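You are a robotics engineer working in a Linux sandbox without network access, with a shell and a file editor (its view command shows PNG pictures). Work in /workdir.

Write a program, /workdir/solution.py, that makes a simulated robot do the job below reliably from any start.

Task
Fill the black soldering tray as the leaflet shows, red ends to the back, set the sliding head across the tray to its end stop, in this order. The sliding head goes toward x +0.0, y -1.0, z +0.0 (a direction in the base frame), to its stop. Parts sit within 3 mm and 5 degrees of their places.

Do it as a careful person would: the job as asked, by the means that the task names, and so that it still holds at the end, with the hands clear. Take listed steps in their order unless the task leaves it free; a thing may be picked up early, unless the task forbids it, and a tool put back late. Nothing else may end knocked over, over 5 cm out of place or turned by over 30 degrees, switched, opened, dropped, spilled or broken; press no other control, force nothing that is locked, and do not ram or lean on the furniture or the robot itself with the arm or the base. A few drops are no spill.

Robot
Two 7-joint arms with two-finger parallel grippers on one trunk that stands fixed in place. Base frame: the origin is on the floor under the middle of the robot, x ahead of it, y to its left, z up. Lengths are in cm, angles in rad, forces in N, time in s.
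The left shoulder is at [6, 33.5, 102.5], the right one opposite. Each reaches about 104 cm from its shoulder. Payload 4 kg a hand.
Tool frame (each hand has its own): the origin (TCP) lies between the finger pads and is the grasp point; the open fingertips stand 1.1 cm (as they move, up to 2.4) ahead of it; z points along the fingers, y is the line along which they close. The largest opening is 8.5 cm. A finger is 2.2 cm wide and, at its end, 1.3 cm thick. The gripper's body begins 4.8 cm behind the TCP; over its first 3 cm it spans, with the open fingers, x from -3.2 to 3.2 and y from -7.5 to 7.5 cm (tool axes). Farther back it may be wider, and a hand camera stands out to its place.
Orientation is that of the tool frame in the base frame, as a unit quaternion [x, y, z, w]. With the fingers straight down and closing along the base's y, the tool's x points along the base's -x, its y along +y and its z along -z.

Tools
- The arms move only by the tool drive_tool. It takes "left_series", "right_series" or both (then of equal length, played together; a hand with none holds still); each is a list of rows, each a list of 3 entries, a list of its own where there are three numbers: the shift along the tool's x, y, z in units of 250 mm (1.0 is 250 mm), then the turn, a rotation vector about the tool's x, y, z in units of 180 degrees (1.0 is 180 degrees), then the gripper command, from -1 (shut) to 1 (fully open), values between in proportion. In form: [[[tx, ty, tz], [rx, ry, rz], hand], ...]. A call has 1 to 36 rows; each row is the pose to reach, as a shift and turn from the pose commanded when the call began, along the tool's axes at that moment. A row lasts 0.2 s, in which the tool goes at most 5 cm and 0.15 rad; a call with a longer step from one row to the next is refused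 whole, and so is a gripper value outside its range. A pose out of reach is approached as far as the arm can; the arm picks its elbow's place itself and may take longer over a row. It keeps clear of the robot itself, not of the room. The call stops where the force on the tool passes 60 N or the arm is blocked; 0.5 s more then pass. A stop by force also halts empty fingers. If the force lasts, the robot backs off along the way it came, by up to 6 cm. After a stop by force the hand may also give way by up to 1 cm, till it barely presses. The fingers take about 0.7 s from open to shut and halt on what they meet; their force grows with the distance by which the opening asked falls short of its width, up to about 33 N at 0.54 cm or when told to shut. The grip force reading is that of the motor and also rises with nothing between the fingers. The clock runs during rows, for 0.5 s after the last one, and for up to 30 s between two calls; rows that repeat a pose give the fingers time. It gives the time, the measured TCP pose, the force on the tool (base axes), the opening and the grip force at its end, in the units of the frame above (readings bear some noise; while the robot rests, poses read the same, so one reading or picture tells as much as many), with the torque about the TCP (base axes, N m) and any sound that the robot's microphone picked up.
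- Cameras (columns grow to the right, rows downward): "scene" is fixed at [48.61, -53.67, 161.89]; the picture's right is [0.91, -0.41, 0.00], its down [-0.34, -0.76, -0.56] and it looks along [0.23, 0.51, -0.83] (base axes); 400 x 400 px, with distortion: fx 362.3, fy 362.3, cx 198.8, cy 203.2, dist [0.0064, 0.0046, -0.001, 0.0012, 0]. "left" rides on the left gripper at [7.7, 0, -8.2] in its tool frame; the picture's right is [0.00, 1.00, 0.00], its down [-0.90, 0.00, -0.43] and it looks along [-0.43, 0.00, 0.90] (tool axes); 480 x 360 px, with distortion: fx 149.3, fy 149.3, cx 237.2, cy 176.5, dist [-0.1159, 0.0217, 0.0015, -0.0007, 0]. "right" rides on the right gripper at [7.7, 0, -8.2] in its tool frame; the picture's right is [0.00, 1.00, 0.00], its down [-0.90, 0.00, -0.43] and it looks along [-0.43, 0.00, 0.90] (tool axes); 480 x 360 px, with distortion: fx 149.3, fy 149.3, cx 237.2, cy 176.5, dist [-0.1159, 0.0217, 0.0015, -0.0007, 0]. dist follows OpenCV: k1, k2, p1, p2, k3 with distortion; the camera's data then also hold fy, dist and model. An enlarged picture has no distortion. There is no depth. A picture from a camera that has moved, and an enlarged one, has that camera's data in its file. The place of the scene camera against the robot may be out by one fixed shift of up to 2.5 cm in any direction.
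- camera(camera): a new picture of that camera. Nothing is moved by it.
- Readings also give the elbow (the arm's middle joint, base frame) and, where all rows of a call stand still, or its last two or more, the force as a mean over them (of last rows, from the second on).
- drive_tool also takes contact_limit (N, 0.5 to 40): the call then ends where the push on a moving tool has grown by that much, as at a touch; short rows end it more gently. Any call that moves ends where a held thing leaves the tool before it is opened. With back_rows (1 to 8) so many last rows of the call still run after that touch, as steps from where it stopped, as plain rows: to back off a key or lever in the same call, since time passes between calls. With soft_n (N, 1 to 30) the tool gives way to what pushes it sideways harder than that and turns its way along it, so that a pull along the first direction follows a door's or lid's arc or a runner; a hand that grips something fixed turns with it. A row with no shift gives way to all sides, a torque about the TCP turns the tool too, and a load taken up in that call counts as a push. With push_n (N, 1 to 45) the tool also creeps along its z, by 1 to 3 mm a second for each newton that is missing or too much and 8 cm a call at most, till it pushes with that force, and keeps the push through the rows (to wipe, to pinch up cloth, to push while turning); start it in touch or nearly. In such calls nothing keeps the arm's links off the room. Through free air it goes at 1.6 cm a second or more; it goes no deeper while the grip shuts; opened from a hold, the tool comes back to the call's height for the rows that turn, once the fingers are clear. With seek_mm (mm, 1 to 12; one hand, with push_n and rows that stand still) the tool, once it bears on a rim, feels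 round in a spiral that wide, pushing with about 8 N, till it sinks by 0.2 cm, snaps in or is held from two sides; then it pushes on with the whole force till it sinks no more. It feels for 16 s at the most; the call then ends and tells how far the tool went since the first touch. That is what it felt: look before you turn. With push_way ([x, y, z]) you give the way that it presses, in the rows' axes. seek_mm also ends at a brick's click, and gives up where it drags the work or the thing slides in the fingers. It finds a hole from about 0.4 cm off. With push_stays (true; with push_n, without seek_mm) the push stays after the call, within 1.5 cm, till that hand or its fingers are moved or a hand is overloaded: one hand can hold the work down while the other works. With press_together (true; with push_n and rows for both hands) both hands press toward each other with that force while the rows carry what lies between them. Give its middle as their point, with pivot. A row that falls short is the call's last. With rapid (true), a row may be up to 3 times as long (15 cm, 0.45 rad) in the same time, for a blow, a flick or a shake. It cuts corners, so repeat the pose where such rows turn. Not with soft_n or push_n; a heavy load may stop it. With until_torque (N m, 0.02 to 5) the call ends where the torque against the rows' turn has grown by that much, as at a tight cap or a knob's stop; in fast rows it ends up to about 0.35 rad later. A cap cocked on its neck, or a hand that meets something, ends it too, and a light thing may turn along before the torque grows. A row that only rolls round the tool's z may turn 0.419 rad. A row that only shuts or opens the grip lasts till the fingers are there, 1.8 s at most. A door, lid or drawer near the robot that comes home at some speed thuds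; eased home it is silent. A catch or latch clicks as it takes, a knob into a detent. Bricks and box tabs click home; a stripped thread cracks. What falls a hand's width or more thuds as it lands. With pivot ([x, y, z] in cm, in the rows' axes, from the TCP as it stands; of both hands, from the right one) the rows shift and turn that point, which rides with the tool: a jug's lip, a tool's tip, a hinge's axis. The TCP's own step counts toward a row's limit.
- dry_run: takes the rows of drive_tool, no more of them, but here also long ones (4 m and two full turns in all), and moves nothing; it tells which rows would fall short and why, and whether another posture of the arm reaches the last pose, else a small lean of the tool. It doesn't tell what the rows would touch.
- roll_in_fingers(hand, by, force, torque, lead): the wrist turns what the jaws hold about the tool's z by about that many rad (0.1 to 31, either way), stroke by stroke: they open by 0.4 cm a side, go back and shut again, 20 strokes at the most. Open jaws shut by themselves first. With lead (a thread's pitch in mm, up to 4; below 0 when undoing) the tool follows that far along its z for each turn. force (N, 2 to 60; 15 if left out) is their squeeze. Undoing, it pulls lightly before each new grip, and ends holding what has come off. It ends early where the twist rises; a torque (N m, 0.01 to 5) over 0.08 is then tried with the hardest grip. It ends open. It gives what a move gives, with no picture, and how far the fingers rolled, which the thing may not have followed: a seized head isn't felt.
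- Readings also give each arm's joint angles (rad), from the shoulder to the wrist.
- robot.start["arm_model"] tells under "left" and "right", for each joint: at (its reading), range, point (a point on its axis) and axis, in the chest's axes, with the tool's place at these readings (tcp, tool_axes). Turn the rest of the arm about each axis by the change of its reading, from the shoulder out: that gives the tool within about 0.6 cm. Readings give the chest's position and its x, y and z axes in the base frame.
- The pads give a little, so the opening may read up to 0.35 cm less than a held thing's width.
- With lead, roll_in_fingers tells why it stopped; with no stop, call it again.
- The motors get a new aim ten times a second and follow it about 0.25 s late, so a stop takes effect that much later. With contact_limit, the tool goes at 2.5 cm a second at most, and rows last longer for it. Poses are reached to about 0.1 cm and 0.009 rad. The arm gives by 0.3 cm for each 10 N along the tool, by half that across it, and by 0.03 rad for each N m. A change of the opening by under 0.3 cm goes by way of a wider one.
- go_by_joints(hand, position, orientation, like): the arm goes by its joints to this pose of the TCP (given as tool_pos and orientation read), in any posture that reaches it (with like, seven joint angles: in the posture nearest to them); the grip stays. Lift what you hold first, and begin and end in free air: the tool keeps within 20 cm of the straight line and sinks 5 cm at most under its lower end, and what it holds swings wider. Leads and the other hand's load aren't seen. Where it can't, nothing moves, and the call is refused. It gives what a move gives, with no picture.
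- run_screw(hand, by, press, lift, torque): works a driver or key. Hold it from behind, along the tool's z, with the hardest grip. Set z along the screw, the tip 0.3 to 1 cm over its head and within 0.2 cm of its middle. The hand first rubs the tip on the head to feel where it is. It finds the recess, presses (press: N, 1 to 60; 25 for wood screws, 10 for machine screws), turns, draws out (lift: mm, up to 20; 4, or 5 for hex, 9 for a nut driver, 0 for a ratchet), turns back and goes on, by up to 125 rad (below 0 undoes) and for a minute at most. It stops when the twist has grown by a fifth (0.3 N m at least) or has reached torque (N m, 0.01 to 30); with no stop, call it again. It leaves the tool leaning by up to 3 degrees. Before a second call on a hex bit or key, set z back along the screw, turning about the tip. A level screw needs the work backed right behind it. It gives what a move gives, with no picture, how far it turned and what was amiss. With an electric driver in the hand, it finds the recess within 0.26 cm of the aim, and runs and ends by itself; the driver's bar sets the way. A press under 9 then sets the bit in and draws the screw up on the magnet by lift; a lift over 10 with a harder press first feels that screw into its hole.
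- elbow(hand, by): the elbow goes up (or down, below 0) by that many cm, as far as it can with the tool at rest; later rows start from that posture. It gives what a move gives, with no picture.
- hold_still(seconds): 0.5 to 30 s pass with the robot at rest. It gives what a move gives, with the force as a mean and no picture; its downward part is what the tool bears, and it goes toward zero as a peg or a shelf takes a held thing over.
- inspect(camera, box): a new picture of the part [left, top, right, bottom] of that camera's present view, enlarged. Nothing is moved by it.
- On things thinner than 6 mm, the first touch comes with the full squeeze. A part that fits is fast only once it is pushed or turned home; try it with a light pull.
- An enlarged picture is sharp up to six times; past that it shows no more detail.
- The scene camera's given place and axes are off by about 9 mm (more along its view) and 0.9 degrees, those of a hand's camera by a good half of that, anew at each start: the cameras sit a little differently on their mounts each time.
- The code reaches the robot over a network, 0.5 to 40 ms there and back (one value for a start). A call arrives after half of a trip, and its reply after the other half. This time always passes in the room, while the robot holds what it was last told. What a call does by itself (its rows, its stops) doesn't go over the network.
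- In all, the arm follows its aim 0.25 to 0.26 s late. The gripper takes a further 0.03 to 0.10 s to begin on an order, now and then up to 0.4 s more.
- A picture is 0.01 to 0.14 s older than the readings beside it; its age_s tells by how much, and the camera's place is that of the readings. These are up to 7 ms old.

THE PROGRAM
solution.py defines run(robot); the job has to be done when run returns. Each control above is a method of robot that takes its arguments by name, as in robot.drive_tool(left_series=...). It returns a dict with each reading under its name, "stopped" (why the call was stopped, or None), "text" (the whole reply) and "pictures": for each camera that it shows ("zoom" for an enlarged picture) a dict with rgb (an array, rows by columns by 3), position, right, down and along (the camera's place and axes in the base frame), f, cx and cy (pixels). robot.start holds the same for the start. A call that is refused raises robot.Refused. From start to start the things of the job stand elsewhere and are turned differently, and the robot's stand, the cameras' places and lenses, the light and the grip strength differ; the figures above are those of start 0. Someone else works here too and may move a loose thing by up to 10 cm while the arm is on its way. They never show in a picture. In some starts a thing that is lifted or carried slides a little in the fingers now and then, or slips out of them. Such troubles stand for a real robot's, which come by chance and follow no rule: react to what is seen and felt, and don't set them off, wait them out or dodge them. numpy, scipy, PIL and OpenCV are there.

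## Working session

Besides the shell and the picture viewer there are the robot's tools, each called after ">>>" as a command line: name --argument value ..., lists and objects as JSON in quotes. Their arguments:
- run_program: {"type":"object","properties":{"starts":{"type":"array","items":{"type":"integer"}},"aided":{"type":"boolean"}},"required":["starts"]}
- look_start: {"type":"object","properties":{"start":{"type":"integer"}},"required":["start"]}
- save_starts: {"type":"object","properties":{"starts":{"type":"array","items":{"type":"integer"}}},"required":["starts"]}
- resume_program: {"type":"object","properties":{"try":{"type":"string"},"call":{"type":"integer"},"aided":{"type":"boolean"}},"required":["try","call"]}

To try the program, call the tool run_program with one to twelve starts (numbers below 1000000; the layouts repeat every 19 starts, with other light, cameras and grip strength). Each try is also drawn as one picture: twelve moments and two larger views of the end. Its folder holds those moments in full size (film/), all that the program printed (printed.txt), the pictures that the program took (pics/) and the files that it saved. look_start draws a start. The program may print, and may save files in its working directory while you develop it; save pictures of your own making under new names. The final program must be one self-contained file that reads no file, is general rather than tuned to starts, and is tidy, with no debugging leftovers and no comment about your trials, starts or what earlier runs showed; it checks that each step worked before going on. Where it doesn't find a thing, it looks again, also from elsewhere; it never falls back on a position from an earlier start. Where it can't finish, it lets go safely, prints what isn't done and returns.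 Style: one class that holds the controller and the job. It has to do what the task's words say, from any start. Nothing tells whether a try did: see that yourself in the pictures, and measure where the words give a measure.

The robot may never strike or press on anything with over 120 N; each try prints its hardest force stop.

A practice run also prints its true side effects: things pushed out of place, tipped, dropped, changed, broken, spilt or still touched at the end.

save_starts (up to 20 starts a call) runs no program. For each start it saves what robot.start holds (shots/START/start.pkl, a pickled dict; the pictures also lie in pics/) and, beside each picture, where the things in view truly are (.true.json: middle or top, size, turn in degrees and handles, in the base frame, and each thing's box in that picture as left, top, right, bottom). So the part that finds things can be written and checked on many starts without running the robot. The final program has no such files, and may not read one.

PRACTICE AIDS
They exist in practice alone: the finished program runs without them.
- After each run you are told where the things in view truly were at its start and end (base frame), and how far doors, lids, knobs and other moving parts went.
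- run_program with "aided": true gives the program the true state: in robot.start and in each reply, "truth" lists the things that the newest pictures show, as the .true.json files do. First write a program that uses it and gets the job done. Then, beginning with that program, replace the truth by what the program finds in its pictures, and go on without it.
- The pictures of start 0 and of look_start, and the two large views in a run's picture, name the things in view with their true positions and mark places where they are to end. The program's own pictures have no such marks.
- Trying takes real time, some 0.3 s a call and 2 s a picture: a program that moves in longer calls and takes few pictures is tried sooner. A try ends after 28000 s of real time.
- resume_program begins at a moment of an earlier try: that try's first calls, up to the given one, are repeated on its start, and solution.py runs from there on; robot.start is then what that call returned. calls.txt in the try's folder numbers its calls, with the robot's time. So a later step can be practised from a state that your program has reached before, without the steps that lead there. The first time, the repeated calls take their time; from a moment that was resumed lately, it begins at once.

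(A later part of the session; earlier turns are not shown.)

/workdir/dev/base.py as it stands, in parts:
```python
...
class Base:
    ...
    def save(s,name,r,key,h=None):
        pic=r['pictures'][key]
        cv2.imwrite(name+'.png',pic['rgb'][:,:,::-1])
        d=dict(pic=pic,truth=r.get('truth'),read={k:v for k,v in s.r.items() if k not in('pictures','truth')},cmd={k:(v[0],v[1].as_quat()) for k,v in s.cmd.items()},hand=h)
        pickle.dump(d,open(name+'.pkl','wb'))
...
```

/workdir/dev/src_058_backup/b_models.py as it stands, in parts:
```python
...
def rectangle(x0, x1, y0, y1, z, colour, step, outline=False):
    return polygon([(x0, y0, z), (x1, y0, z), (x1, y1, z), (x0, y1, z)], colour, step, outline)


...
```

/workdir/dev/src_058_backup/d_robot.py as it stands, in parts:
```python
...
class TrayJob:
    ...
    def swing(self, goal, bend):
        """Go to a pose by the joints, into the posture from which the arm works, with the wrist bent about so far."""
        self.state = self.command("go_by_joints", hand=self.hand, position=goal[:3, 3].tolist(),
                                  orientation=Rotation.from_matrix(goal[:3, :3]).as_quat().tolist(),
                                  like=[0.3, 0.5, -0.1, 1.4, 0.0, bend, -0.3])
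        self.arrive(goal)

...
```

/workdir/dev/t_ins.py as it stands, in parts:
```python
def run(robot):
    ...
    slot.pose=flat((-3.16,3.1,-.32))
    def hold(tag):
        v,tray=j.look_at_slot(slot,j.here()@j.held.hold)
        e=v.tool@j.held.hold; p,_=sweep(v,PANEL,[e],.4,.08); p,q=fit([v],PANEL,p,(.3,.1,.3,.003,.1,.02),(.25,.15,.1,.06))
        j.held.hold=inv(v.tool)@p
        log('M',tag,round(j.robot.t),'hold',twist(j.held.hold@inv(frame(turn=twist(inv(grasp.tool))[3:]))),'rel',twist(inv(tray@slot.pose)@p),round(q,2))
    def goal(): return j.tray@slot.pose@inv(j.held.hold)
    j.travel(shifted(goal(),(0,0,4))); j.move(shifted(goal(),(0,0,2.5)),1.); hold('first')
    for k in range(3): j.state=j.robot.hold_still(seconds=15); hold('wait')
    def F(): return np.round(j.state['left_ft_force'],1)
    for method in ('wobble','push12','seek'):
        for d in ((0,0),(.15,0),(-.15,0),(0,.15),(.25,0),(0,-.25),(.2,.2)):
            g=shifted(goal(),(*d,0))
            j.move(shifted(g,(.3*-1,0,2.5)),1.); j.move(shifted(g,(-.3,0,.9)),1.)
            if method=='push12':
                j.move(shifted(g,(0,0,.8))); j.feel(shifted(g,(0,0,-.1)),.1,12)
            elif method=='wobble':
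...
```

>>> run_program --starts '[145,146,147,148,149,150,151,152,153,154]'

```text
start 145: the program ran to its end; ended at 671 s after 310 calls; force stops 0; side effects: none; picture: runs/059_start145/film.png
truly, at the start (base frame, cm): red-ended solar panel middle [53.7, 26.2, 75.5], turned -177.0 degrees; red-ended solar panel middle [54.0, 19.5, 75.5], turned -175.0 degrees; red-ended solar panel middle [54.3, 12.8, 75.5], turned 4.0 degrees; red-ended solar panel middle [54.6, 6.1, 75.5], turned -178.0 degrees; red-ended solar panel middle [54.9, -0.6, 75.5], turned 2.0 degrees; red-ended solar panel middle [55.2, -7.3, 75.5], turned -177.0 degrees; red-ended solar panel middle [55.5, -14.0, 75.5], turned -179.0 degrees; red-ended solar panel middle [55.8, -20.6, 75.5], turned 3.0 degrees; copper link middle [63.0, 34.5, 74.7], turned -13.0 degrees; copper link middle [70.2, 33.9, 74.7], turned -29.0 degrees; copper link middle [85.2, 32.1, 74.7], turned 27.0 degrees; copper link middle [89.2, 24.4, 74.7], turned 36.0 degrees; hold-down bar middle [65.2, -28.0, 74.6], turned 2.0 degrees; hold-down bar middle [72.9, -38.7, 74.6], turned 18.0 degrees; sliding head middle [76.1, 21.0, 85.6], slid to 0.0 (shut 0.0, open 41.0); red test lead middle [59.5, 47.8, 74.3]
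truly, at the end (base frame, cm): red-ended solar panel middle [67.3, 1.0, 76.1], turned 180.0 degrees; red-ended solar panel middle [73.6, 1.1, 76.1], turned 180.0 degrees; red-ended solar panel middle [67.4, 7.2, 76.1], turned 180.0 degrees; red-ended solar panel middle [73.6, 7.3, 76.1], turned 180.0 degrees; red-ended solar panel middle [67.4, -5.1, 76.1], turned 180.0 degrees; red-ended solar panel middle [73.7, -5.1, 76.1], turned 180.0 degrees; red-ended solar panel middle [73.7, -11.3, 76.1], turned -180.0 degrees; red-ended solar panel middle [67.3, -11.3, 76.1], turned 180.0 degrees; copper link middle [70.5, 1.1, 77.0], turned -91.0 degrees; copper link middle [70.5, 7.3, 77.0], turned -90.0 degrees; copper link middle [70.6, -5.1, 77.0], turned -90.0 degrees; copper link middle [70.5, -11.3, 77.0], turned -91.0 degrees; hold-down bar middle [73.7, -2.1, 76.9], turned 90.0 degrees; hold-down bar middle [67.3, -2.1, 76.9], turned 90.0 degrees; sliding head middle [76.1, -20.0, 85.6], slid to 41.0 (shut 0.0, open 41.0); red test lead middle [59.5, 47.8, 74.3]
truly, parts that move: sliding head slides from 0 (shut) to 410 (open) mm: 0 at the start, 0 to 410 on the way, 410 at the end
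Done: the tray is filled and the head stands at its stop.

start 146: the program ran to its end; ended at 682 s after 309 calls; force stops 0; side effects: none; picture: runs/059_start146/film.png
truly, at the start (base frame, cm): red-ended solar panel middle [56.2, 23.6, 75.5], turned -180.0 degrees; red-ended solar panel middle [56.2, 16.9, 75.5], turned -178.0 degrees; red-ended solar panel middle [56.2, 10.2, 75.5], turned 1.0 degrees; red-ended solar panel middle [56.2, 3.5, 75.5], turned 179.0 degrees; red-ended solar panel middle [56.2, -3.2, 75.5], turned -1.0 degrees; red-ended solar panel middle [56.3, -9.9, 75.5], turned -180.0 degrees; red-ended solar panel middle [56.3, -16.6, 75.5], turned 178.0 degrees; red-ended solar panel middle [56.3, -23.3, 75.5], turned 0.0 degrees; copper link middle [66.5, 29.8, 74.7], turned 24.0 degrees; copper link middle [64.8, 35.9, 74.7], turned 11.0 degrees; copper link middle [71.8, 29.3, 74.7], turned -15.0 degrees; copper link middle [87.7, 31.4, 74.7], turned 4.0 degrees; hold-down bar middle [70.1, -29.9, 74.6], turned 0.0 degrees; hold-down bar middle [79.1, -39.0, 74.6], turned -21.0 degrees; sliding head middle [76.1, 21.0, 85.6], slid to 0.0 (shut 0.0, open 41.0); long panel board middle [56.2, 0.2, 74.7], turned -90.0 degrees
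truly, at the end (base frame, cm): red-ended solar panel middle [67.4, 1.1, 76.1], turned -180.0 degrees; red-ended solar panel middle [73.6, 1.1, 76.1], turned 180.0 degrees; red-ended solar panel middle [67.4, 7.3, 76.1], turned -180.0 degrees; red-ended solar panel middle [73.6, 7.3, 76.1], turned 180.0 degrees; red-ended solar panel middle [67.3, -11.2, 76.1], turned 180.0 degrees; red-ended solar panel middle [73.7, -5.1, 76.1], turned 180.0 degrees; red-ended solar panel middle [73.6, -11.3, 76.1], turned -180.0 degrees; red-ended solar panel middle [67.3, -5.1, 76.1], turned 180.0 degrees; copper link middle [70.5, 7.4, 77.0], turned 90.0 degrees; copper link middle [70.6, -11.4, 77.0], turned -90.0 degrees; copper link middle [70.5, 1.1, 77.0], turned -90.0 degrees; copper link middle [70.5, -5.1, 77.0], turned -91.0 degrees; hold-down bar middle [73.7, -2.1, 76.9], turned -90.0 degrees; hold-down bar middle [67.4, -1.9, 76.9], turned -90.0 degrees; sliding head middle [76.1, -20.0, 85.6], slid to 41.0 (shut 0.0, open 41.0); red test lead middle [59.5, 47.8, 74.3]
truly, parts that move: sliding head slides from 0 (shut) to 410 (open) mm: 0 at the start, 0 to 410 on the way, 410 at the end
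Done: the tray is filled and the head stands at its stop.

start 147: the program ran to its end; ended at 699 s after 311 calls; force stops 0; side effects: none; picture: runs/059_start147/film.png
truly, at the start (base frame, cm): red-ended solar panel middle [55.0, 33.5, 75.5], turned -178.0 degrees; red-ended solar panel middle [55.3, 26.8, 75.5], turned -176.0 degrees; red-ended solar panel middle [55.6, 20.1, 75.5], turned 3.0 degrees; red-ended solar panel middle [55.8, 13.4, 75.5], turned -179.0 degrees; red-ended solar panel middle [56.1, 6.7, 75.5], turned 1.0 degrees; red-ended solar panel middle [56.4, 0.0, 75.5], turned -178.0 degrees; red-ended solar panel middle [56.7, -6.7, 75.5], turned -180.0 degrees; red-ended solar panel middle [57.0, -13.4, 75.5], turned 2.0 degrees; copper link middle [65.3, 35.7, 74.7], turned -20.0 degrees; copper link middle [72.2, 35.7, 74.7], turned 42.0 degrees; copper link middle [76.5, 35.2, 74.7], turned 37.0 degrees; copper link middle [86.6, 29.5, 74.7], turned 14.0 degrees; hold-down bar middle [68.4, -28.8, 74.6], turned -7.0 degrees; hold-down bar middle [76.6, -38.9, 74.6], turned 21.0 degrees; sliding head middle [76.1, 21.0, 85.6], slid to 0.0 (shut 0.0, open 41.0); long panel board middle [56.0, 10.1, 74.7], turned -88.0 degrees
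truly, at the end (base frame, cm): red-ended solar panel middle [67.4, 1.0, 76.1], turned 180.0 degrees; red-ended solar panel middle [67.4, -5.2, 76.1], turned 180.0 degrees; red-ended solar panel middle [67.3, 7.3, 76.1], turned 180.0 degrees; red-ended solar panel middle [73.7, 7.3, 76.1], turned 180.0 degrees; red-ended solar panel middle [67.4, -11.3, 76.1], turned -180.0 degrees; red-ended solar panel middle [73.7, 1.1, 76.1], turned 180.0 degrees; red-ended solar panel middle [73.7, -5.1, 76.1], turned 180.0 degrees; red-ended solar panel middle [73.6, -11.2, 76.1], turned -180.0 degrees; copper link middle [70.6, 7.4, 77.0], turned -90.0 degrees; copper link middle [70.6, -11.3, 77.0], turned -90.0 degrees; copper link middle [70.5, 1.1, 77.0], turned -90.0 degrees; copper link middle [70.5, -5.2, 77.0], turned -90.0 degrees; hold-down bar middle [73.7, -2.0, 76.9], turned -90.0 degrees; hold-down bar middle [67.3, -2.0, 76.9], turned 90.0 degrees; sliding head middle [76.1, -20.0, 85.6], slid to 41.0 (shut 0.0, open 41.0); red test lead middle [59.5, 47.8, 74.3]
truly, parts that move: sliding head slides from 0 (shut) to 410 (open) mm: 0 at the start, 0 to 410 on the way, 410 at the end
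Done: the tray is filled and the head stands at its stop.

start 148: the program ran to its end; ended at 647 s after 297 calls; force stops 0; side effects: none; picture: runs/059_start148/film.png
truly, at the start (base frame, cm): red-ended solar panel middle [53.5, 28.2, 75.5], turned -179.0 degrees; red-ended solar panel middle [53.6, 21.5, 75.5], turned -177.0 degrees; red-ended solar panel middle [53.7, 14.8, 75.5], turned 2.0 degrees; red-ended solar panel middle [53.8, 8.1, 75.5], turned 180.0 degrees; red-ended solar panel middle [53.8, 1.4, 75.5], turned 0.0 degrees; red-ended solar panel middle [53.9, -5.3, 75.5], turned -179.0 degrees; red-ended solar panel middle [54.0, -12.0, 75.5], turned 179.0 degrees; red-ended solar panel middle [54.1, -18.7, 75.5], turned 1.0 degrees; copper link middle [65.4, 29.5, 74.7], turned 23.0 degrees; copper link middle [60.7, 32.1, 74.7], turned 20.0 degrees; copper link middle [76.9, 36.5, 74.7], turned 12.0 degrees; copper link middle [92.9, 22.7, 74.7], turned -21.0 degrees; hold-down bar middle [72.5, -29.7, 74.6], turned 8.0 degrees; hold-down bar middle [77.1, -39.9, 74.6], turned 11.0 degrees; sliding head middle [76.1, 21.0, 85.6], slid to 0.0 (shut 0.0, open 41.0); red test lead middle [59.5, 47.8, 74.3]
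truly, at the end (base frame, cm): red-ended solar panel middle [67.4, 1.0, 76.1], turned -180.0 degrees; red-ended solar panel middle [73.7, 1.1, 76.1], turned 180.0 degrees; red-ended solar panel middle [67.4, 7.3, 76.1], turned -180.0 degrees; red-ended solar panel middle [73.7, 7.3, 76.1], turned 180.0 degrees; red-ended solar panel middle [67.4, -5.1, 76.1], turned 180.0 degrees; red-ended solar panel middle [73.7, -5.1, 76.1], turned 180.0 degrees; red-ended solar panel middle [73.6, -11.3, 76.1], turned -180.0 degrees; red-ended solar panel middle [67.3, -11.3, 76.1], turned 180.0 degrees; copper link middle [70.5, 7.4, 77.0], turned 89.0 degrees; copper link middle [70.5, 1.1, 77.0], turned 90.0 degrees; copper link middle [70.5, -5.1, 77.0], turned -90.0 degrees; copper link middle [70.4, -11.4, 77.0], turned -90.0 degrees; hold-down bar middle [73.6, -2.1, 76.9], turned 90.0 degrees; hold-down bar middle [67.4, -2.0, 76.9], turned 90.0 degrees; sliding head middle [76.1, -20.0, 85.6], slid to 41.0 (shut 0.0, open 41.0); new brush middle [62.5, -48.0, 76.3], turned -90.0 degrees
truly, parts that move: sliding head slides from 0 (shut) to 410 (open) mm: 0 at the start, 0 to 410 on the way, 410 at the end
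Done: the tray is filled and the head stands at its stop.

start 149: the program ran to its end; ended at 1170 s after 402 calls; force stops 0; side effects: none; picture: runs/059_start149/film.png
truly, at the start (base frame, cm): red-ended solar panel middle [53.6, 23.9, 75.5], turned -180.0 degrees; red-ended solar panel middle [53.7, 17.2, 75.5], turned -178.0 degrees; red-ended solar panel middle [53.7, 10.5, 75.5], turned 1.0 degrees; red-ended solar panel middle [53.7, 3.8, 75.5], turned 179.0 degrees; red-ended solar panel middle [53.7, -2.9, 75.5], turned -1.0 degrees; red-ended solar panel middle [53.8, -9.6, 75.5], turned -180.0 degrees; red-ended solar panel middle [53.8, -16.3, 75.5], turned 178.0 degrees; red-ended solar panel middle [53.8, -23.0, 75.5], turned 0.0 degrees; copper link middle [69.5, 35.7, 74.7], turned 19.0 degrees; copper link middle [90.5, 23.1, 74.7], turned -10.0 degrees; hold-down bar middle [68.4, -31.6, 74.6], turned 1.0 degrees; hold-down bar middle [69.2, -39.9, 74.6], turned -9.0 degrees; sliding head middle [76.1, 21.0, 85.6], slid to 0.0 (shut 0.0, open 41.0); long panel board middle [53.7, 0.4, 74.7], turned -90.0 degrees; red test lead middle [59.5, 47.8, 74.3]; red plug middle [57.6, 55.2, 74.6], turned 0.0 degrees
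truly, at the end (base frame, cm): red-ended solar panel middle [67.4, 1.1, 76.1], turned 180.0 degrees; red-ended solar panel middle [73.6, 1.1, 76.1], turned 180.0 degrees; red-ended solar panel middle [67.4, 7.2, 76.1], turned 180.0 degrees; red-ended solar panel middle [73.7, 7.3, 76.1], turned 180.0 degrees; red-ended solar panel middle [67.4, -11.2, 76.1], turned 180.0 degrees; red-ended solar panel middle [73.6, -5.1, 76.1], turned 180.0 degrees; red-ended solar panel middle [73.7, -11.3, 76.1], turned -180.0 degrees; red-ended solar panel middle [67.4, -5.1, 76.1], turned 180.0 degrees; copper link middle [70.6, 7.3, 77.0], turned -91.0 degrees; copper link middle [70.5, -11.4, 77.0], turned -90.0 degrees; copper link middle [70.5, -5.1, 77.0], turned -90.0 degrees; copper link middle [70.5, 1.1, 77.0], turned -91.0 degrees; hold-down bar middle [73.6, -2.0, 76.9], turned 90.0 degrees; hold-down bar middle [67.4, -1.9, 76.9], turned -90.0 degrees; sliding head middle [76.1, -20.0, 85.6], slid to 41.0 (shut 0.0, open 41.0); red test lead middle [59.5, 47.8, 74.3]
truly, parts that move: sliding head slides from 0 (shut) to 410 (open) mm: 0 at the start, 0 to 410 on the way, 410 at the end
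Done: the tray is filled and the head stands at its stop.

start 150: the program ran to its end; ended at 683 s after 300 calls; force stops 0; side effects: none; picture: runs/059_start150/film.png
truly, at the start (base frame, cm): red-ended solar panel middle [56.6, 25.3, 75.5], turned 180.0 degrees; red-ended solar panel middle [56.6, 18.6, 75.5], turned -178.0 degrees; red-ended solar panel middle [56.5, 11.9, 75.5], turned 1.0 degrees; red-ended solar panel middle [56.5, 5.2, 75.5], turned 179.0 degrees; red-ended solar panel middle [56.4, -1.5, 75.5], turned -1.0 degrees; red-ended solar panel middle [56.4, -8.2, 75.5], turned 180.0 degrees; red-ended solar panel middle [56.3, -14.9, 75.5], turned 178.0 degrees; red-ended solar panel middle [56.3, -21.6, 75.5], turned 0.0 degrees; copper link middle [70.7, 32.8, 74.7], turned 20.0 degrees; copper link middle [67.3, 29.3, 74.7], turned 1.0 degrees; hold-down bar middle [68.8, -28.8, 74.6], turned -3.0 degrees; hold-down bar middle [78.5, -39.4, 74.6], turned 20.0 degrees; sliding head middle [76.1, 21.0, 85.6], slid to 0.0 (shut 0.0, open 41.0); long panel board middle [56.4, 1.9, 74.7], turned -90.0 degrees; red test lead middle [59.5, 47.8, 74.3]
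truly, at the end (base frame, cm): red-ended solar panel middle [67.4, -5.0, 76.1], turned -180.0 degrees; red-ended solar panel middle [73.7, 1.0, 76.1], turned 180.0 degrees; red-ended solar panel middle [73.6, -11.3, 76.1], turned 180.0 degrees; red-ended solar panel middle [73.6, 7.2, 76.1], turned 180.0 degrees; red-ended solar panel middle [73.7, -5.1, 76.1], turned 180.0 degrees; red-ended solar panel middle [67.4, -11.3, 76.1], turned -180.0 degrees; red-ended solar panel middle [67.3, 1.0, 76.1], turned -180.0 degrees; red-ended solar panel middle [67.3, 7.3, 76.1], turned 180.0 degrees; copper link middle [70.6, -5.2, 77.0], turned -90.0 degrees; copper link middle [70.4, 1.1, 77.0], turned -89.0 degrees; copper link middle [70.5, 7.3, 77.0], turned 90.0 degrees; copper link middle [70.5, -11.3, 77.0], turned -89.0 degrees; hold-down bar middle [73.7, -2.0, 76.9], turned -90.0 degrees; hold-down bar middle [67.3, -2.1, 76.9], turned 90.0 degrees; sliding head middle [76.1, -20.0, 85.6], slid to 41.0 (shut 0.0, open 41.0); red test lead middle [59.5, 47.8, 74.3]
truly, parts that move: sliding head slides from 0 (shut) to 410 (open) mm: 0 at the start, 0 to 410 on the way, 410 at the end
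Done: the tray is filled and the head stands at its stop.

start 151: the program ran to its end; ended at 992 s after 381 calls; force stops 0; side effects: none; picture: runs/059_start151/film.png
truly, at the start (base frame, cm): red-ended solar panel middle [54.5, 32.7, 75.5], turned -179.0 degrees; red-ended solar panel middle [54.7, 26.0, 75.5], turned -177.0 degrees; red-ended solar panel middle [54.8, 19.3, 75.5], turned 2.0 degrees; red-ended solar panel middle [55.0, 12.6, 75.5], turned -180.0 degrees; red-ended solar panel middle [55.1, 5.9, 75.5], turned 0.0 degrees; red-ended solar panel middle [55.3, -0.8, 75.5], turned -179.0 degrees; red-ended solar panel middle [55.4, -7.5, 75.5], turned 179.0 degrees; red-ended solar panel middle [55.6, -14.2, 75.5], turned 1.0 degrees; copper link middle [61.4, 30.2, 74.7], turned 2.0 degrees; copper link middle [75.8, 35.7, 74.7], turned -23.0 degrees; copper link middle [66.4, 32.4, 74.7], turned 1.0 degrees; copper link middle [73.6, 30.4, 74.7], turned 9.0 degrees; hold-down bar middle [71.7, -27.6, 74.6], turned -3.0 degrees; hold-down bar middle [81.1, -35.6, 74.6], turned 3.0 degrees; sliding head middle [76.1, 21.0, 85.6], slid to 0.0 (shut 0.0, open 41.0); red test lead middle [59.5, 47.8, 74.3]
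truly, at the end (base frame, cm): red-ended solar panel middle [67.4, 1.1, 76.1], turned -180.0 degrees; red-ended solar panel middle [67.3, -5.1, 76.1], turned 180.0 degrees; red-ended solar panel middle [67.3, 7.2, 76.1], turned 180.0 degrees; red-ended solar panel middle [73.7, 7.3, 76.1], turned 180.0 degrees; red-ended solar panel middle [67.4, -11.2, 76.1], turned 180.0 degrees; red-ended solar panel middle [73.7, 1.1, 76.1], turned 180.0 degrees; red-ended solar panel middle [73.7, -5.1, 76.1], turned 180.0 degrees; red-ended solar panel middle [73.7, -11.3, 76.1], turned 180.0 degrees; copper link middle [70.5, -5.1, 77.0], turned -90.0 degrees; copper link middle [70.4, 7.3, 77.0], turned -90.0 degrees; copper link middle [70.5, 1.0, 77.0], turned -90.0 degrees; copper link middle [70.6, -11.4, 77.0], turned -90.0 degrees; hold-down bar middle [73.7, -2.0, 76.9], turned 90.0 degrees; hold-down bar middle [67.3, -2.0, 76.9], turned 90.0 degrees; sliding head middle [76.1, -20.0, 85.6], slid to 41.0 (shut 0.0, open 41.0); red test lead middle [59.5, 47.8, 74.3]
truly, parts that move: sliding head slides from 0 (shut) to 410 (open) mm: 0 at the start, 0 to 410 on the way, 410 at the end
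Done: the tray is filled and the head stands at its stop.

start 152: the program ran to its end; ended at 690 s after 320 calls; force stops 0; side effects: none; picture: runs/059_start152/film.png
truly, at the start (base frame, cm): red-ended solar panel middle [55.1, 23.0, 75.5], turned -177.0 degrees; red-ended solar panel middle [55.4, 16.3, 75.5], turned -175.0 degrees; red-ended solar panel middle [55.7, 9.6, 75.5], turned 4.0 degrees; red-ended solar panel middle [56.1, 2.9, 75.5], turned -178.0 degrees; red-ended solar panel middle [56.4, -3.7, 75.5], turned 2.0 degrees; red-ended solar panel middle [56.7, -10.4, 75.5], turned -177.0 degrees; red-ended solar panel middle [57.1, -17.1, 75.5], turned -179.0 degrees; red-ended solar panel middle [57.4, -23.8, 75.5], turned 3.0 degrees; copper link middle [65.4, 32.3, 74.7], turned -24.0 degrees; copper link middle [69.4, 30.1, 74.7], turned 9.0 degrees; copper link middle [75.8, 29.5, 74.7], turned -14.0 degrees; copper link middle [89.2, 19.7, 74.7], turned 36.0 degrees; hold-down bar middle [70.2, -30.8, 74.6], turned -3.0 degrees; hold-down bar middle [68.3, -36.9, 74.6], turned 7.0 degrees; sliding head middle [76.1, 21.0, 85.6], slid to 0.0 (shut 0.0, open 41.0)
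truly, at the end (base frame, cm): red-ended solar panel middle [67.3, 1.1, 76.1], turned -180.0 degrees; red-ended solar panel middle [73.7, 1.1, 76.1], turned 180.0 degrees; red-ended solar panel middle [67.3, 7.3, 76.1], turned 180.0 degrees; red-ended solar panel middle [73.7, 7.2, 76.1], turned -180.0 degrees; red-ended solar panel middle [67.3, -11.3, 76.1], turned 180.0 degrees; red-ended solar panel middle [73.7, -5.1, 76.1], turned 180.0 degrees; red-ended solar panel middle [73.7, -11.3, 76.1], turned -180.0 degrees; red-ended solar panel middle [67.4, -5.1, 76.1], turned 180.0 degrees; copper link middle [70.5, 1.0, 77.0], turned -90.0 degrees; copper link middle [70.6, -5.0, 77.0], turned -90.0 degrees; copper link middle [70.4, 7.3, 77.0], turned -90.0 degrees; copper link middle [70.6, -11.4, 77.0], turned -90.0 degrees; hold-down bar middle [73.7, -2.1, 76.9], turned 90.0 degrees; hold-down bar middle [67.4, -2.1, 76.9], turned 90.0 degrees; sliding head middle [76.1, -20.0, 85.6], slid to 41.0 (shut 0.0, open 41.0); red test lead middle [59.5, 47.8, 74.3]
truly, parts that move: sliding head slides from 0 (shut) to 410 (open) mm: 0 at the start, 0 to 410 on the way, 410 at the end
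Done: the tray is filled and the head stands at its stop.

start 153: the program ran to its end; ended at 2063 s after 667 calls; force stops 0; side effects: none; picture: runs/059_start153/film.png
truly, at the start (base frame, cm): red-ended solar panel middle [57.5, 29.0, 75.5], turned 179.0 degrees; red-ended solar panel middle [57.5, 22.3, 75.5], turned -179.0 degrees; red-ended solar panel middle [57.4, 15.6, 75.5], turned 0.0 degrees; red-ended solar panel middle [57.3, 8.9, 75.5], turned 178.0 degrees; red-ended solar panel middle [57.3, 2.2, 75.5], turned -2.0 degrees; red-ended solar panel middle [57.2, -4.5, 75.5], turned 179.0 degrees; red-ended solar panel middle [57.1, -11.2, 75.5], turned 177.0 degrees; red-ended solar panel middle [57.0, -17.9, 75.5], turned -1.0 degrees; copper link middle [64.9, 31.8, 74.7], turned -13.0 degrees; copper link middle [68.4, 31.8, 74.7], turned -23.0 degrees; copper link middle [72.9, 33.5, 74.7], turned -14.0 degrees; copper link middle [88.3, 27.8, 74.7], turned -17.0 degrees; hold-down bar middle [72.2, -31.2, 74.6], turned -2.0 degrees; hold-down bar middle [70.7, -37.6, 74.6], turned -11.0 degrees; sliding head middle [76.1, 21.0, 85.6], slid to 0.0 (shut 0.0, open 41.0); long panel board middle [57.3, 5.6, 74.7], turned -91.0 degrees
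truly, at the end (base frame, cm): red-ended solar panel middle [67.4, -5.1, 76.1], turned -180.0 degrees; red-ended solar panel middle [67.3, -11.3, 76.1], turned -180.0 degrees; red-ended solar panel middle [67.4, 1.1, 76.1], turned -180.0 degrees; red-ended solar panel middle [73.7, 7.3, 76.1], turned 180.0 degrees; red-ended solar panel middle [73.7, -11.3, 76.1], turned -180.0 degrees; red-ended solar panel middle [73.7, 1.1, 76.1], turned -180.0 degrees; red-ended solar panel middle [73.6, -5.1, 76.1], turned -180.0 degrees; red-ended solar panel middle [67.4, 7.3, 76.1], turned 180.0 degrees; copper link middle [70.5, -11.3, 77.0], turned 90.0 degrees; copper link middle [70.6, 1.1, 77.0], turned -90.0 degrees; copper link middle [70.5, 7.4, 77.0], turned -90.0 degrees; copper link middle [70.6, -5.1, 77.0], turned -90.0 degrees; hold-down bar middle [73.6, -2.0, 76.9], turned 90.0 degrees; hold-down bar middle [67.3, -2.0, 76.9], turned -90.0 degrees; sliding head middle [76.1, -20.0, 85.6], slid to 41.0 (shut 0.0, open 41.0); new brush middle [62.5, -48.0, 76.3], turned -90.0 degrees
truly, parts that move: sliding head slides from 0 (shut) to 410 (open) mm: 0 at the start, 0 to 410 on the way, 410 at the end
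Done: the tray is filled and the head stands at its stop.

start 154: the program ran to its end; ended at 687 s after 312 calls; force stops 0; side effects: none; picture: runs/059_start154/film.png
truly, at the start (base frame, cm): red-ended solar panel middle [57.7, 30.0, 75.5], turned 177.0 degrees; red-ended solar panel middle [57.3, 23.3, 75.5], turned 179.0 degrees; red-ended solar panel middle [56.9, 16.6, 75.5], turned -2.0 degrees; red-ended solar panel middle [56.6, 9.9, 75.5], turned 176.0 degrees; red-ended solar panel middle [56.2, 3.2, 75.5], turned -4.0 degrees; red-ended solar panel middle [55.8, -3.5, 75.5], turned 177.0 degrees; red-ended solar panel middle [55.4, -10.2, 75.5], turned 175.0 degrees; red-ended solar panel middle [55.0, -16.8, 75.5], turned -3.0 degrees; copper link middle [66.0, 29.7, 74.7], turned 7.0 degrees; copper link middle [73.4, 36.1, 74.7], turned 27.0 degrees; copper link middle [89.3, 23.2, 74.7], turned -11.0 degrees; copper link middle [93.0, 19.5, 74.7], turned -8.0 degrees; hold-down bar middle [71.8, -29.1, 74.6], turned 5.0 degrees; hold-down bar middle [64.3, -37.8, 74.6], turned -4.0 degrees; sliding head middle [76.1, 21.0, 85.6], slid to 0.0 (shut 0.0, open 41.0)
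truly, at the end (base frame, cm): red-ended solar panel middle [67.3, 1.1, 76.1], turned -180.0 degrees; red-ended solar panel middle [67.4, -5.1, 76.1], turned -180.0 degrees; red-ended solar panel middle [67.4, 7.3, 76.1], turned 180.0 degrees; red-ended solar panel middle [73.7, 7.3, 76.1], turned -180.0 degrees; red-ended solar panel middle [67.3, -11.3, 76.1], turned 180.0 degrees; red-ended solar panel middle [73.7, 1.1, 76.1], turned -180.0 degrees; red-ended solar panel middle [73.7, -5.1, 76.1], turned -180.0 degrees; red-ended solar panel middle [73.7, -11.2, 76.1], turned 180.0 degrees; copper link middle [70.6, 7.4, 77.0], turned 90.0 degrees; copper link middle [70.5, 1.0, 77.0], turned -89.0 degrees; copper link middle [70.5, -5.1, 77.0], turned -90.0 degrees; copper link middle [70.6, -11.2, 77.0], turned -90.0 degrees; hold-down bar middle [73.6, -2.0, 76.9], turned 90.0 degrees; hold-down bar middle [67.3, -2.0, 76.9], turned -90.0 degrees; sliding head middle [76.1, -20.0, 85.6], slid to 41.0 (shut 0.0, open 41.0); red test lead middle [59.5, 47.8, 74.3]
truly, parts that move: sliding head slides from 0 (shut) to 410 (open) mm: 0 at the start, 0 to 410 on the way, 410 at the end
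Done: the tray is filled and the head stands at its stop.
```

```bash
cd /workdir && for s in 145 146 147 148 149 150 151 152 153 154; do echo -n "$s "; awk '{print $4}' runs/059_start$s/calls.txt | sed 's/drive_tool/D/;s/inspect/i/;s/go_by_joints/G/;s/camera/c/;s/dry_run/r/;s/hold_still/h/;s/elbow/e/' | tr -d '\n' | sed -E 's/DDDDDDDDD+/[L]/g;s/DDDDDDDD/8/g;s/DDDDDDD/7/g;s/DDDDDD/6/g;s/DDDDD/5/g;s/DDDD/4/g;s/DDD/3/g;s/DD/2/g;s/D/1/g'; echo; done
cat > dev/sheet3.py <<'EOF'
import sys, glob, os
from PIL import Image, ImageDraw
run, lo, hi, out = sys.argv[1], int(sys.argv[2]), int(sys.argv[3]), sys.argv[4]
files = sorted(glob.glob(f'runs/{run}/pics/*_zoom.png'))[lo:hi]
W,H = 160,120; cols = 12; rows = (len(files)+cols-1)//cols
sheet = Image.new('RGB', (W*cols, H*rows))
for k, f in enumerate(files):
    im = Image.open(f).convert('RGB'); im.thumbnail((W, H))
    d = ImageDraw.Draw(im); d.rectangle((0,0,24,12), fill='black'); d.text((2,1), os.path.basename(f)[:3], fill='yellow')
    sheet.paste(im, (W*(k%cols), H*(k//cols)))
sheet.save(out); print(len(files), sheet.size)
EOF
python dev/sheet3.py 059_start153 30 400 dev/review/153.png; python dev/sheet3.py 059_start149 30 400 dev/review/149.png; python dev/sheet3.py 059_start151 30 400 dev/review/151.png
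```

```text
145 GG1i1i1i1i1i1i2i1i1i1i1i2iii2iiii1ii1iiiiiiii1iiii2ii3i5i3i2i5i3i3i5i3i2i5i3i3i6i3i3i6i3i3i5i3i3i6i3i1iiiiiiii2i5i3i2i5i3i3i6i3i3i[L]i1i6i2i3i1iiii3i5i4i2i5i4i1ii3i[L]i1
146 GG1i1i1i1i1i1i2i1i1i1i1i2iii2iiii1ii1iiiiiii1ii2iii3i5i3i2i5i3i3i5i4i3i2i5i3i3i6i3i3i6i4i3i3i5i3i3i6i3i1iiiiiiii3i5i3i2i5ii2i5i3i3i6i3i3i6i3i1iiii4i5i4i2i5i4i1ii3i[L]i1
147 GG1i1i1i1i1i1i2i1i1i1i1i2iii2iiii1ii1iiiiiiii1ii2i2iii2i5i3i2i5i3i3i5i3i3i6i3i3i6i4i3i5i3i2i5i3i3i6i4i3i1iiiiiiii2i5i3i3i6i3i3i8i3i3i6i3i1iiii4i5i4i2i5ii2i5i4i1ii3i[L]i1
148 GG1i1i1i1i1i1i2i1i1i1i1i2iii2iiii1ii1iiiiiii1i2ii2iii2i5i3i2i5i3i3i5i3i2i5i3i3i6i3i3i6i3i3i5i3i3i6i3i1iiiiiiii3i5i3i2i5i3i3i6i3i2i7i6i3i1iiii3i5i4i2i5i4i1ii3i[L]i1
149 GG1i1i1i1i1i1i1i2i1i1i1i1i2iii2iii1iii1iiiiiii1i2iii3i5i3i2i5i3i3i5i3i2i5i3i3i6i3i3i6i3i3i5i3i3i6i3i1iiiiiiii2i5i3i3i5iii1i1i1i1i1i1i2i5i3i2i6iiii1i1i1i1i1i1i1i1i1i2i5i6i6i3i2i6iiii1i1i1i1i1i4i6i5i6ii2i5i3i1iiii3i5i4i2i5i4i1ii3i[L]i1
150 GG1i1i1i1i1i1i2i1i1i1i1i2iii2iiii1ii1iiiiiiii1iiii2i5i3i2i5i3i4i6i3i3i6i3i2i1i5i3i3i5i4i3i5i3i2i1ii3i6i3i1iiiiiiii4i5i3i3i6i3i3i6i3i2i6i3i1iiii4i1i5i4i2i5i4i1ii3i[L]i1
151 GG1i1i1i1i1i1i2i1i1i1i1i2iii2iiiii1iiiiiiiii1ii2i2ii2i5i3i2i5i1i3i3i5i3i3i6i3i3i6i3i3i5i3i2i5i3i3i6i3i1iiiiiiii3i5ii1i1i1i2i5ii1i1i1i2i5i3i2i5i3i2i5i6iii3i5i3i2i[L]ii1i1i1i2i[L]ii1i1i1i2i5i3i1iiii3i5i4i2i1i5i4i1ii3i[L]i1
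152 GG1i1i1i1i1i1i2i1i1i1i1i2iii2iiii1ii1iiiiiii1i2iiii3i5i3i2i5i3i3i5i3i2i5i3i3i6i3i3i6i3i3i5i3i3i6i3i1iiiiiiii2i5i1i4i2i5i1i3i3i6i3i3i[L]i[L]ii2i6i3i1iiii3i5i4i2i5i4i1ii3i[L]i1
153 GG1i1i1i1i1i1i2i1i1i1i1i2iii2iiii1ii1iiiiiii1iii2iii2ii2i5i1i5i3i2i5i3i3i5i3i3i5ii3i6i3i3i5i3i2i5i3i3i6i3i3i6ii2i[L]ii3i6i3i1iiiiiiii3i4ii2i5ii1i1i1i2i5i4i4i2i5i4i4i2i4ii2i4ii2i6i3i2i[L]ii2i5ii1i1i1i2i2iiiii1i1i1i1i1i1i3i3i2ii1i1i1i2i1ii1iiiii1i1i1i1i1i1i3i1ii1iiii1i1i1i1i1i1i3i2i7ii1i1i1i3i2ii1iiiii1i1i1i1i1i1i1ii1i1i1i2i2G1i1i1i2i6ii1ii1i1i1i2i2i1i1i2i[L]ii1i1i1i2i6G1ii1i1i1i2i4ii2i5i1i3i1iiii3i5i4i2i4ii3i5i4i1ii3i[L]i1
154 GG1i1i1i1i1i1i2i1i1i1i1i2iii2iii1iii1iiiiiii1ii2ii2ii2i5i3i2i5i3i3i5i3i3i6i3i3i6i3i3i5i3i2i5i3i3i6i3i1iiiiiiii3i5i3i3i6i3i2i5i3i2i3i[L]i2i8i3i1iiii3i5i4i2i5i4i1ii3i[L]i1
207 (1920, 2160)
101 (1920, 1080)
92 (1920, 960)
```

View /workdir/dev/review/153.png

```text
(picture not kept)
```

View /workdir/dev/review/149.png

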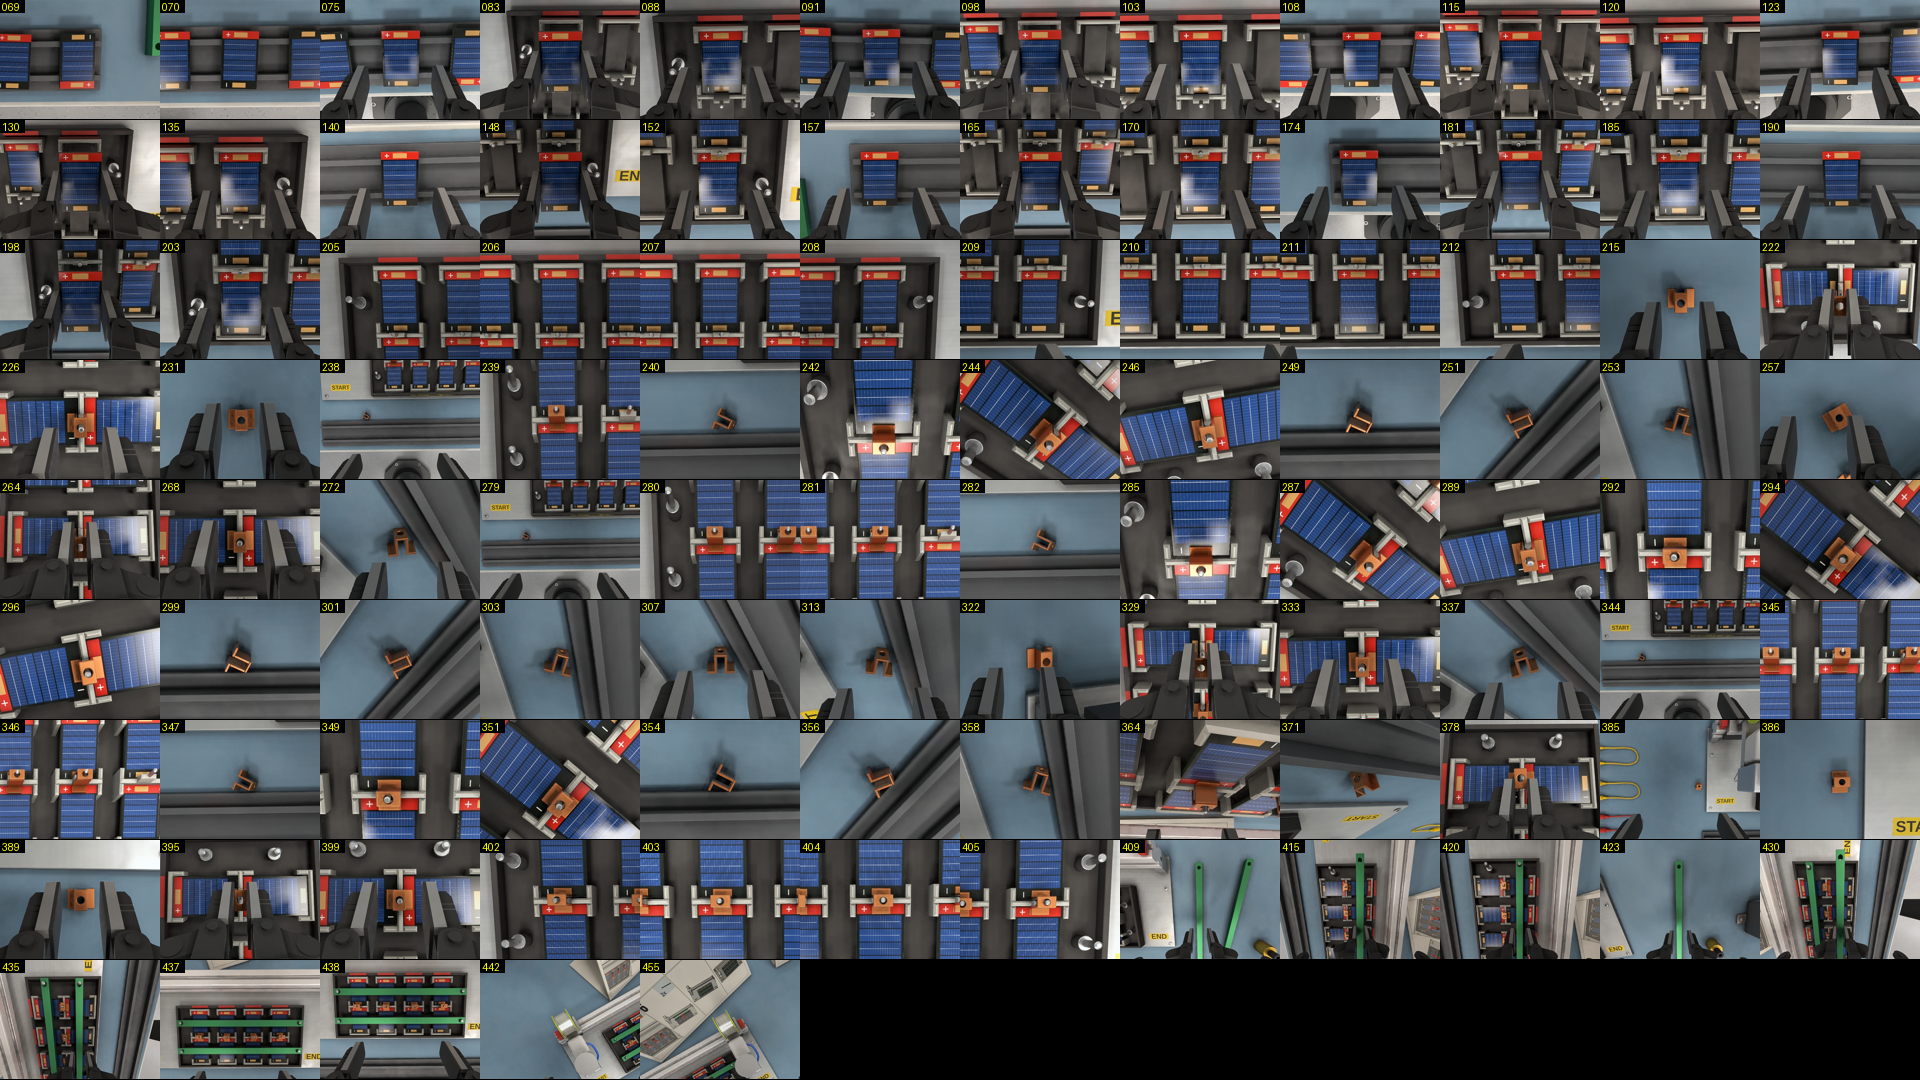

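View /workdir/dev/review/151.png

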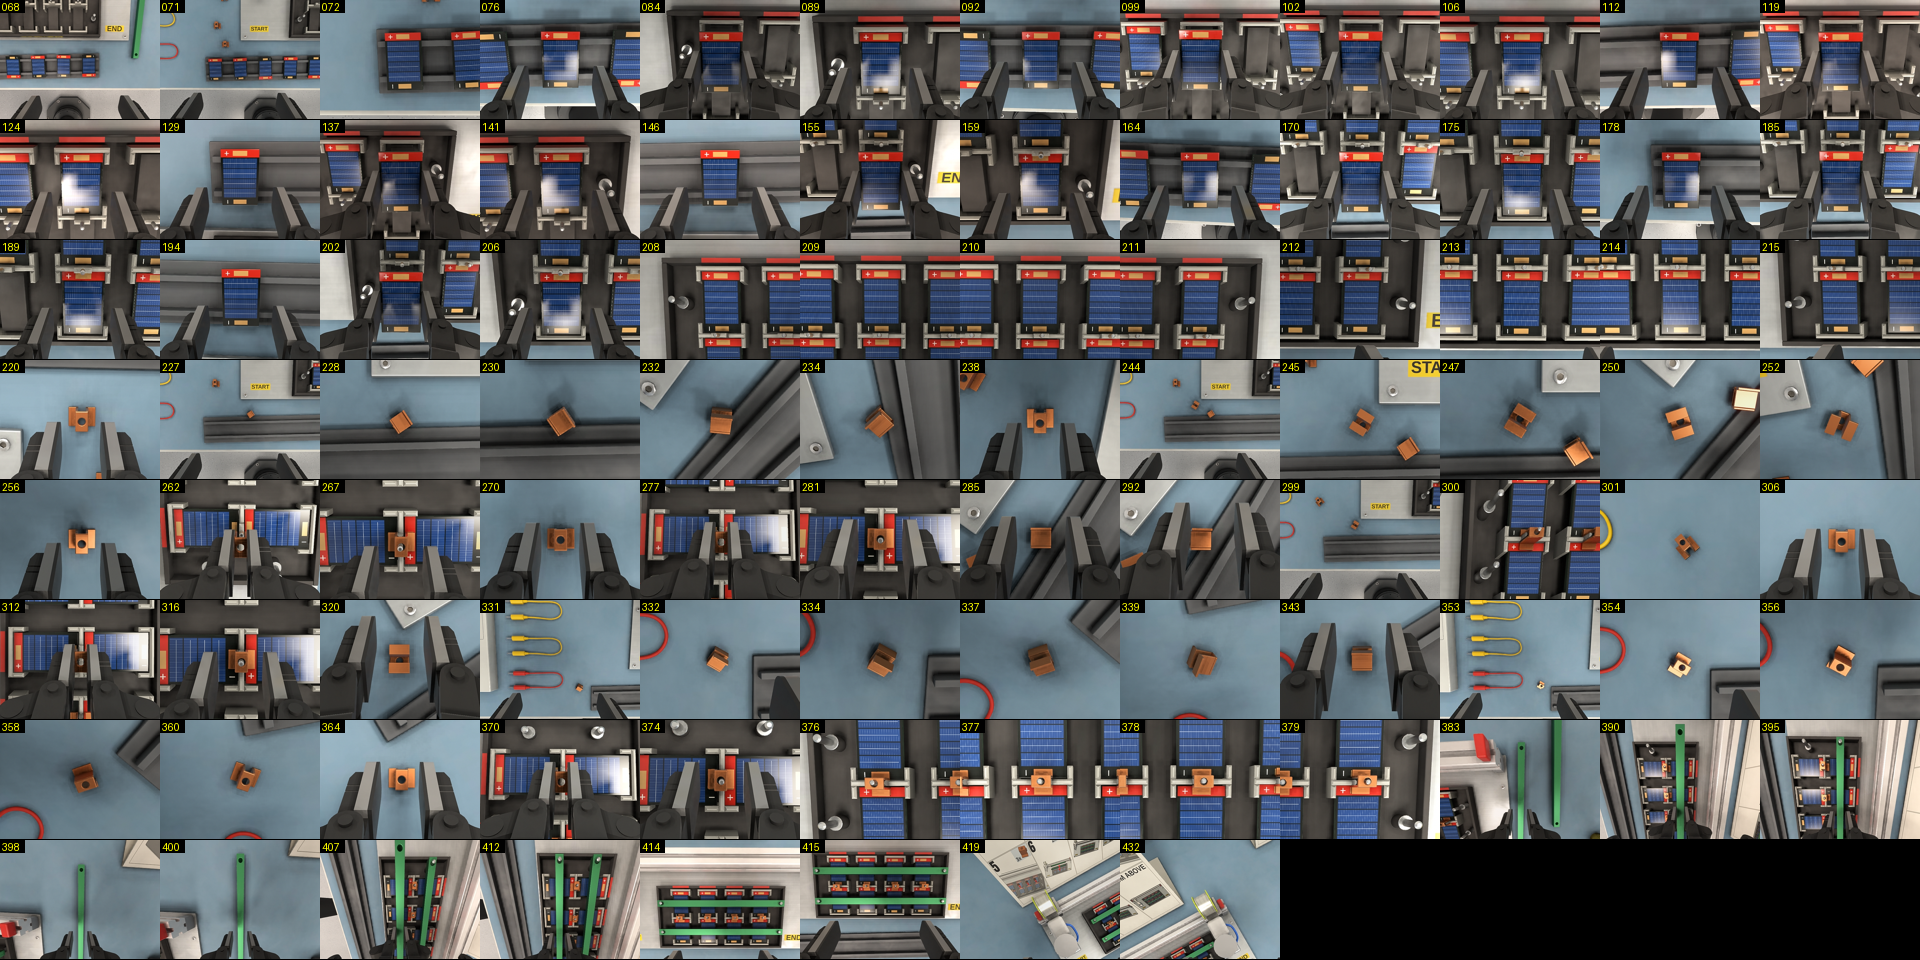

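```bash
cd /workdir && cat > dev/lost2.py <<'EOF'
import glob, os, sys
import numpy as np
for s in range(145,155):
    run=f'runs/059_start{s}'
    files=sorted(glob.glob(run+'/pics/*_zoom.png'))
    calls=[l.split() for l in open(run+'/calls.txt')]
    ins=[k for k,c in enumerate(calls) if c[3]=='inspect']
    for n,(a,b) in enumerate(zip(ins,ins[1:])):
        if n>30 and 4<=b-a-1<=7 and n+2<len(ins) and ins[n+2]==b+1:
            t=[float(c[1]) for c in calls[a:b]]
            print(s,os.path.basename(files[n])[:3],np.round(np.diff(t),1))
EOF
python dev/lost2.py
```

```text
146 239 [4.2 0.9 1.  2.3 2. ]
147 314 [4.3 0.9 2.4 4.1 4.1]
149 231 [4.2 0.9 2.3 9.4 5.7]
149 272 [4.1 1.1 1.2 1.3 2.1 6.5]
149 337 [4.1 1.1 1.1 0.9 2.1 6.9]
149 378 [6.4 4.5 1.  0.9 2.1 6. ]
151 220 [4.2 0.9 2.3 4.4 6.4]
151 238 [4.2 1.1 2.3 3.5 1.9]
151 292 [3.9 1.1 0.9 1.9 3.3 3.7]
153 138 [4.3 1.1 2.4 4.4 6. ]
153 215 [4.5 1.1 1.6 1.6 2.1 3.4]
153 269 [4.2 1.1 2.4 2.2]
153 279 [4.3 0.9 2.3 4.2 3.7]
153 337 [4.3 1.1 2.5 2.5]
153 346 [4.2 1.1 2.1 3.4]
153 387 [4.3 0.9 2.4 2.7 4.2]
153 503 [4.6 1.5 1.1 1.  2.1 2.2 7. ]
153 571 [4.2 1.1 1.  2.3 2.2 6. ]
153 643 [4.5 1.1 2.5 4.8]
153 688 [4.5 1.2 2.7 2. ]
```

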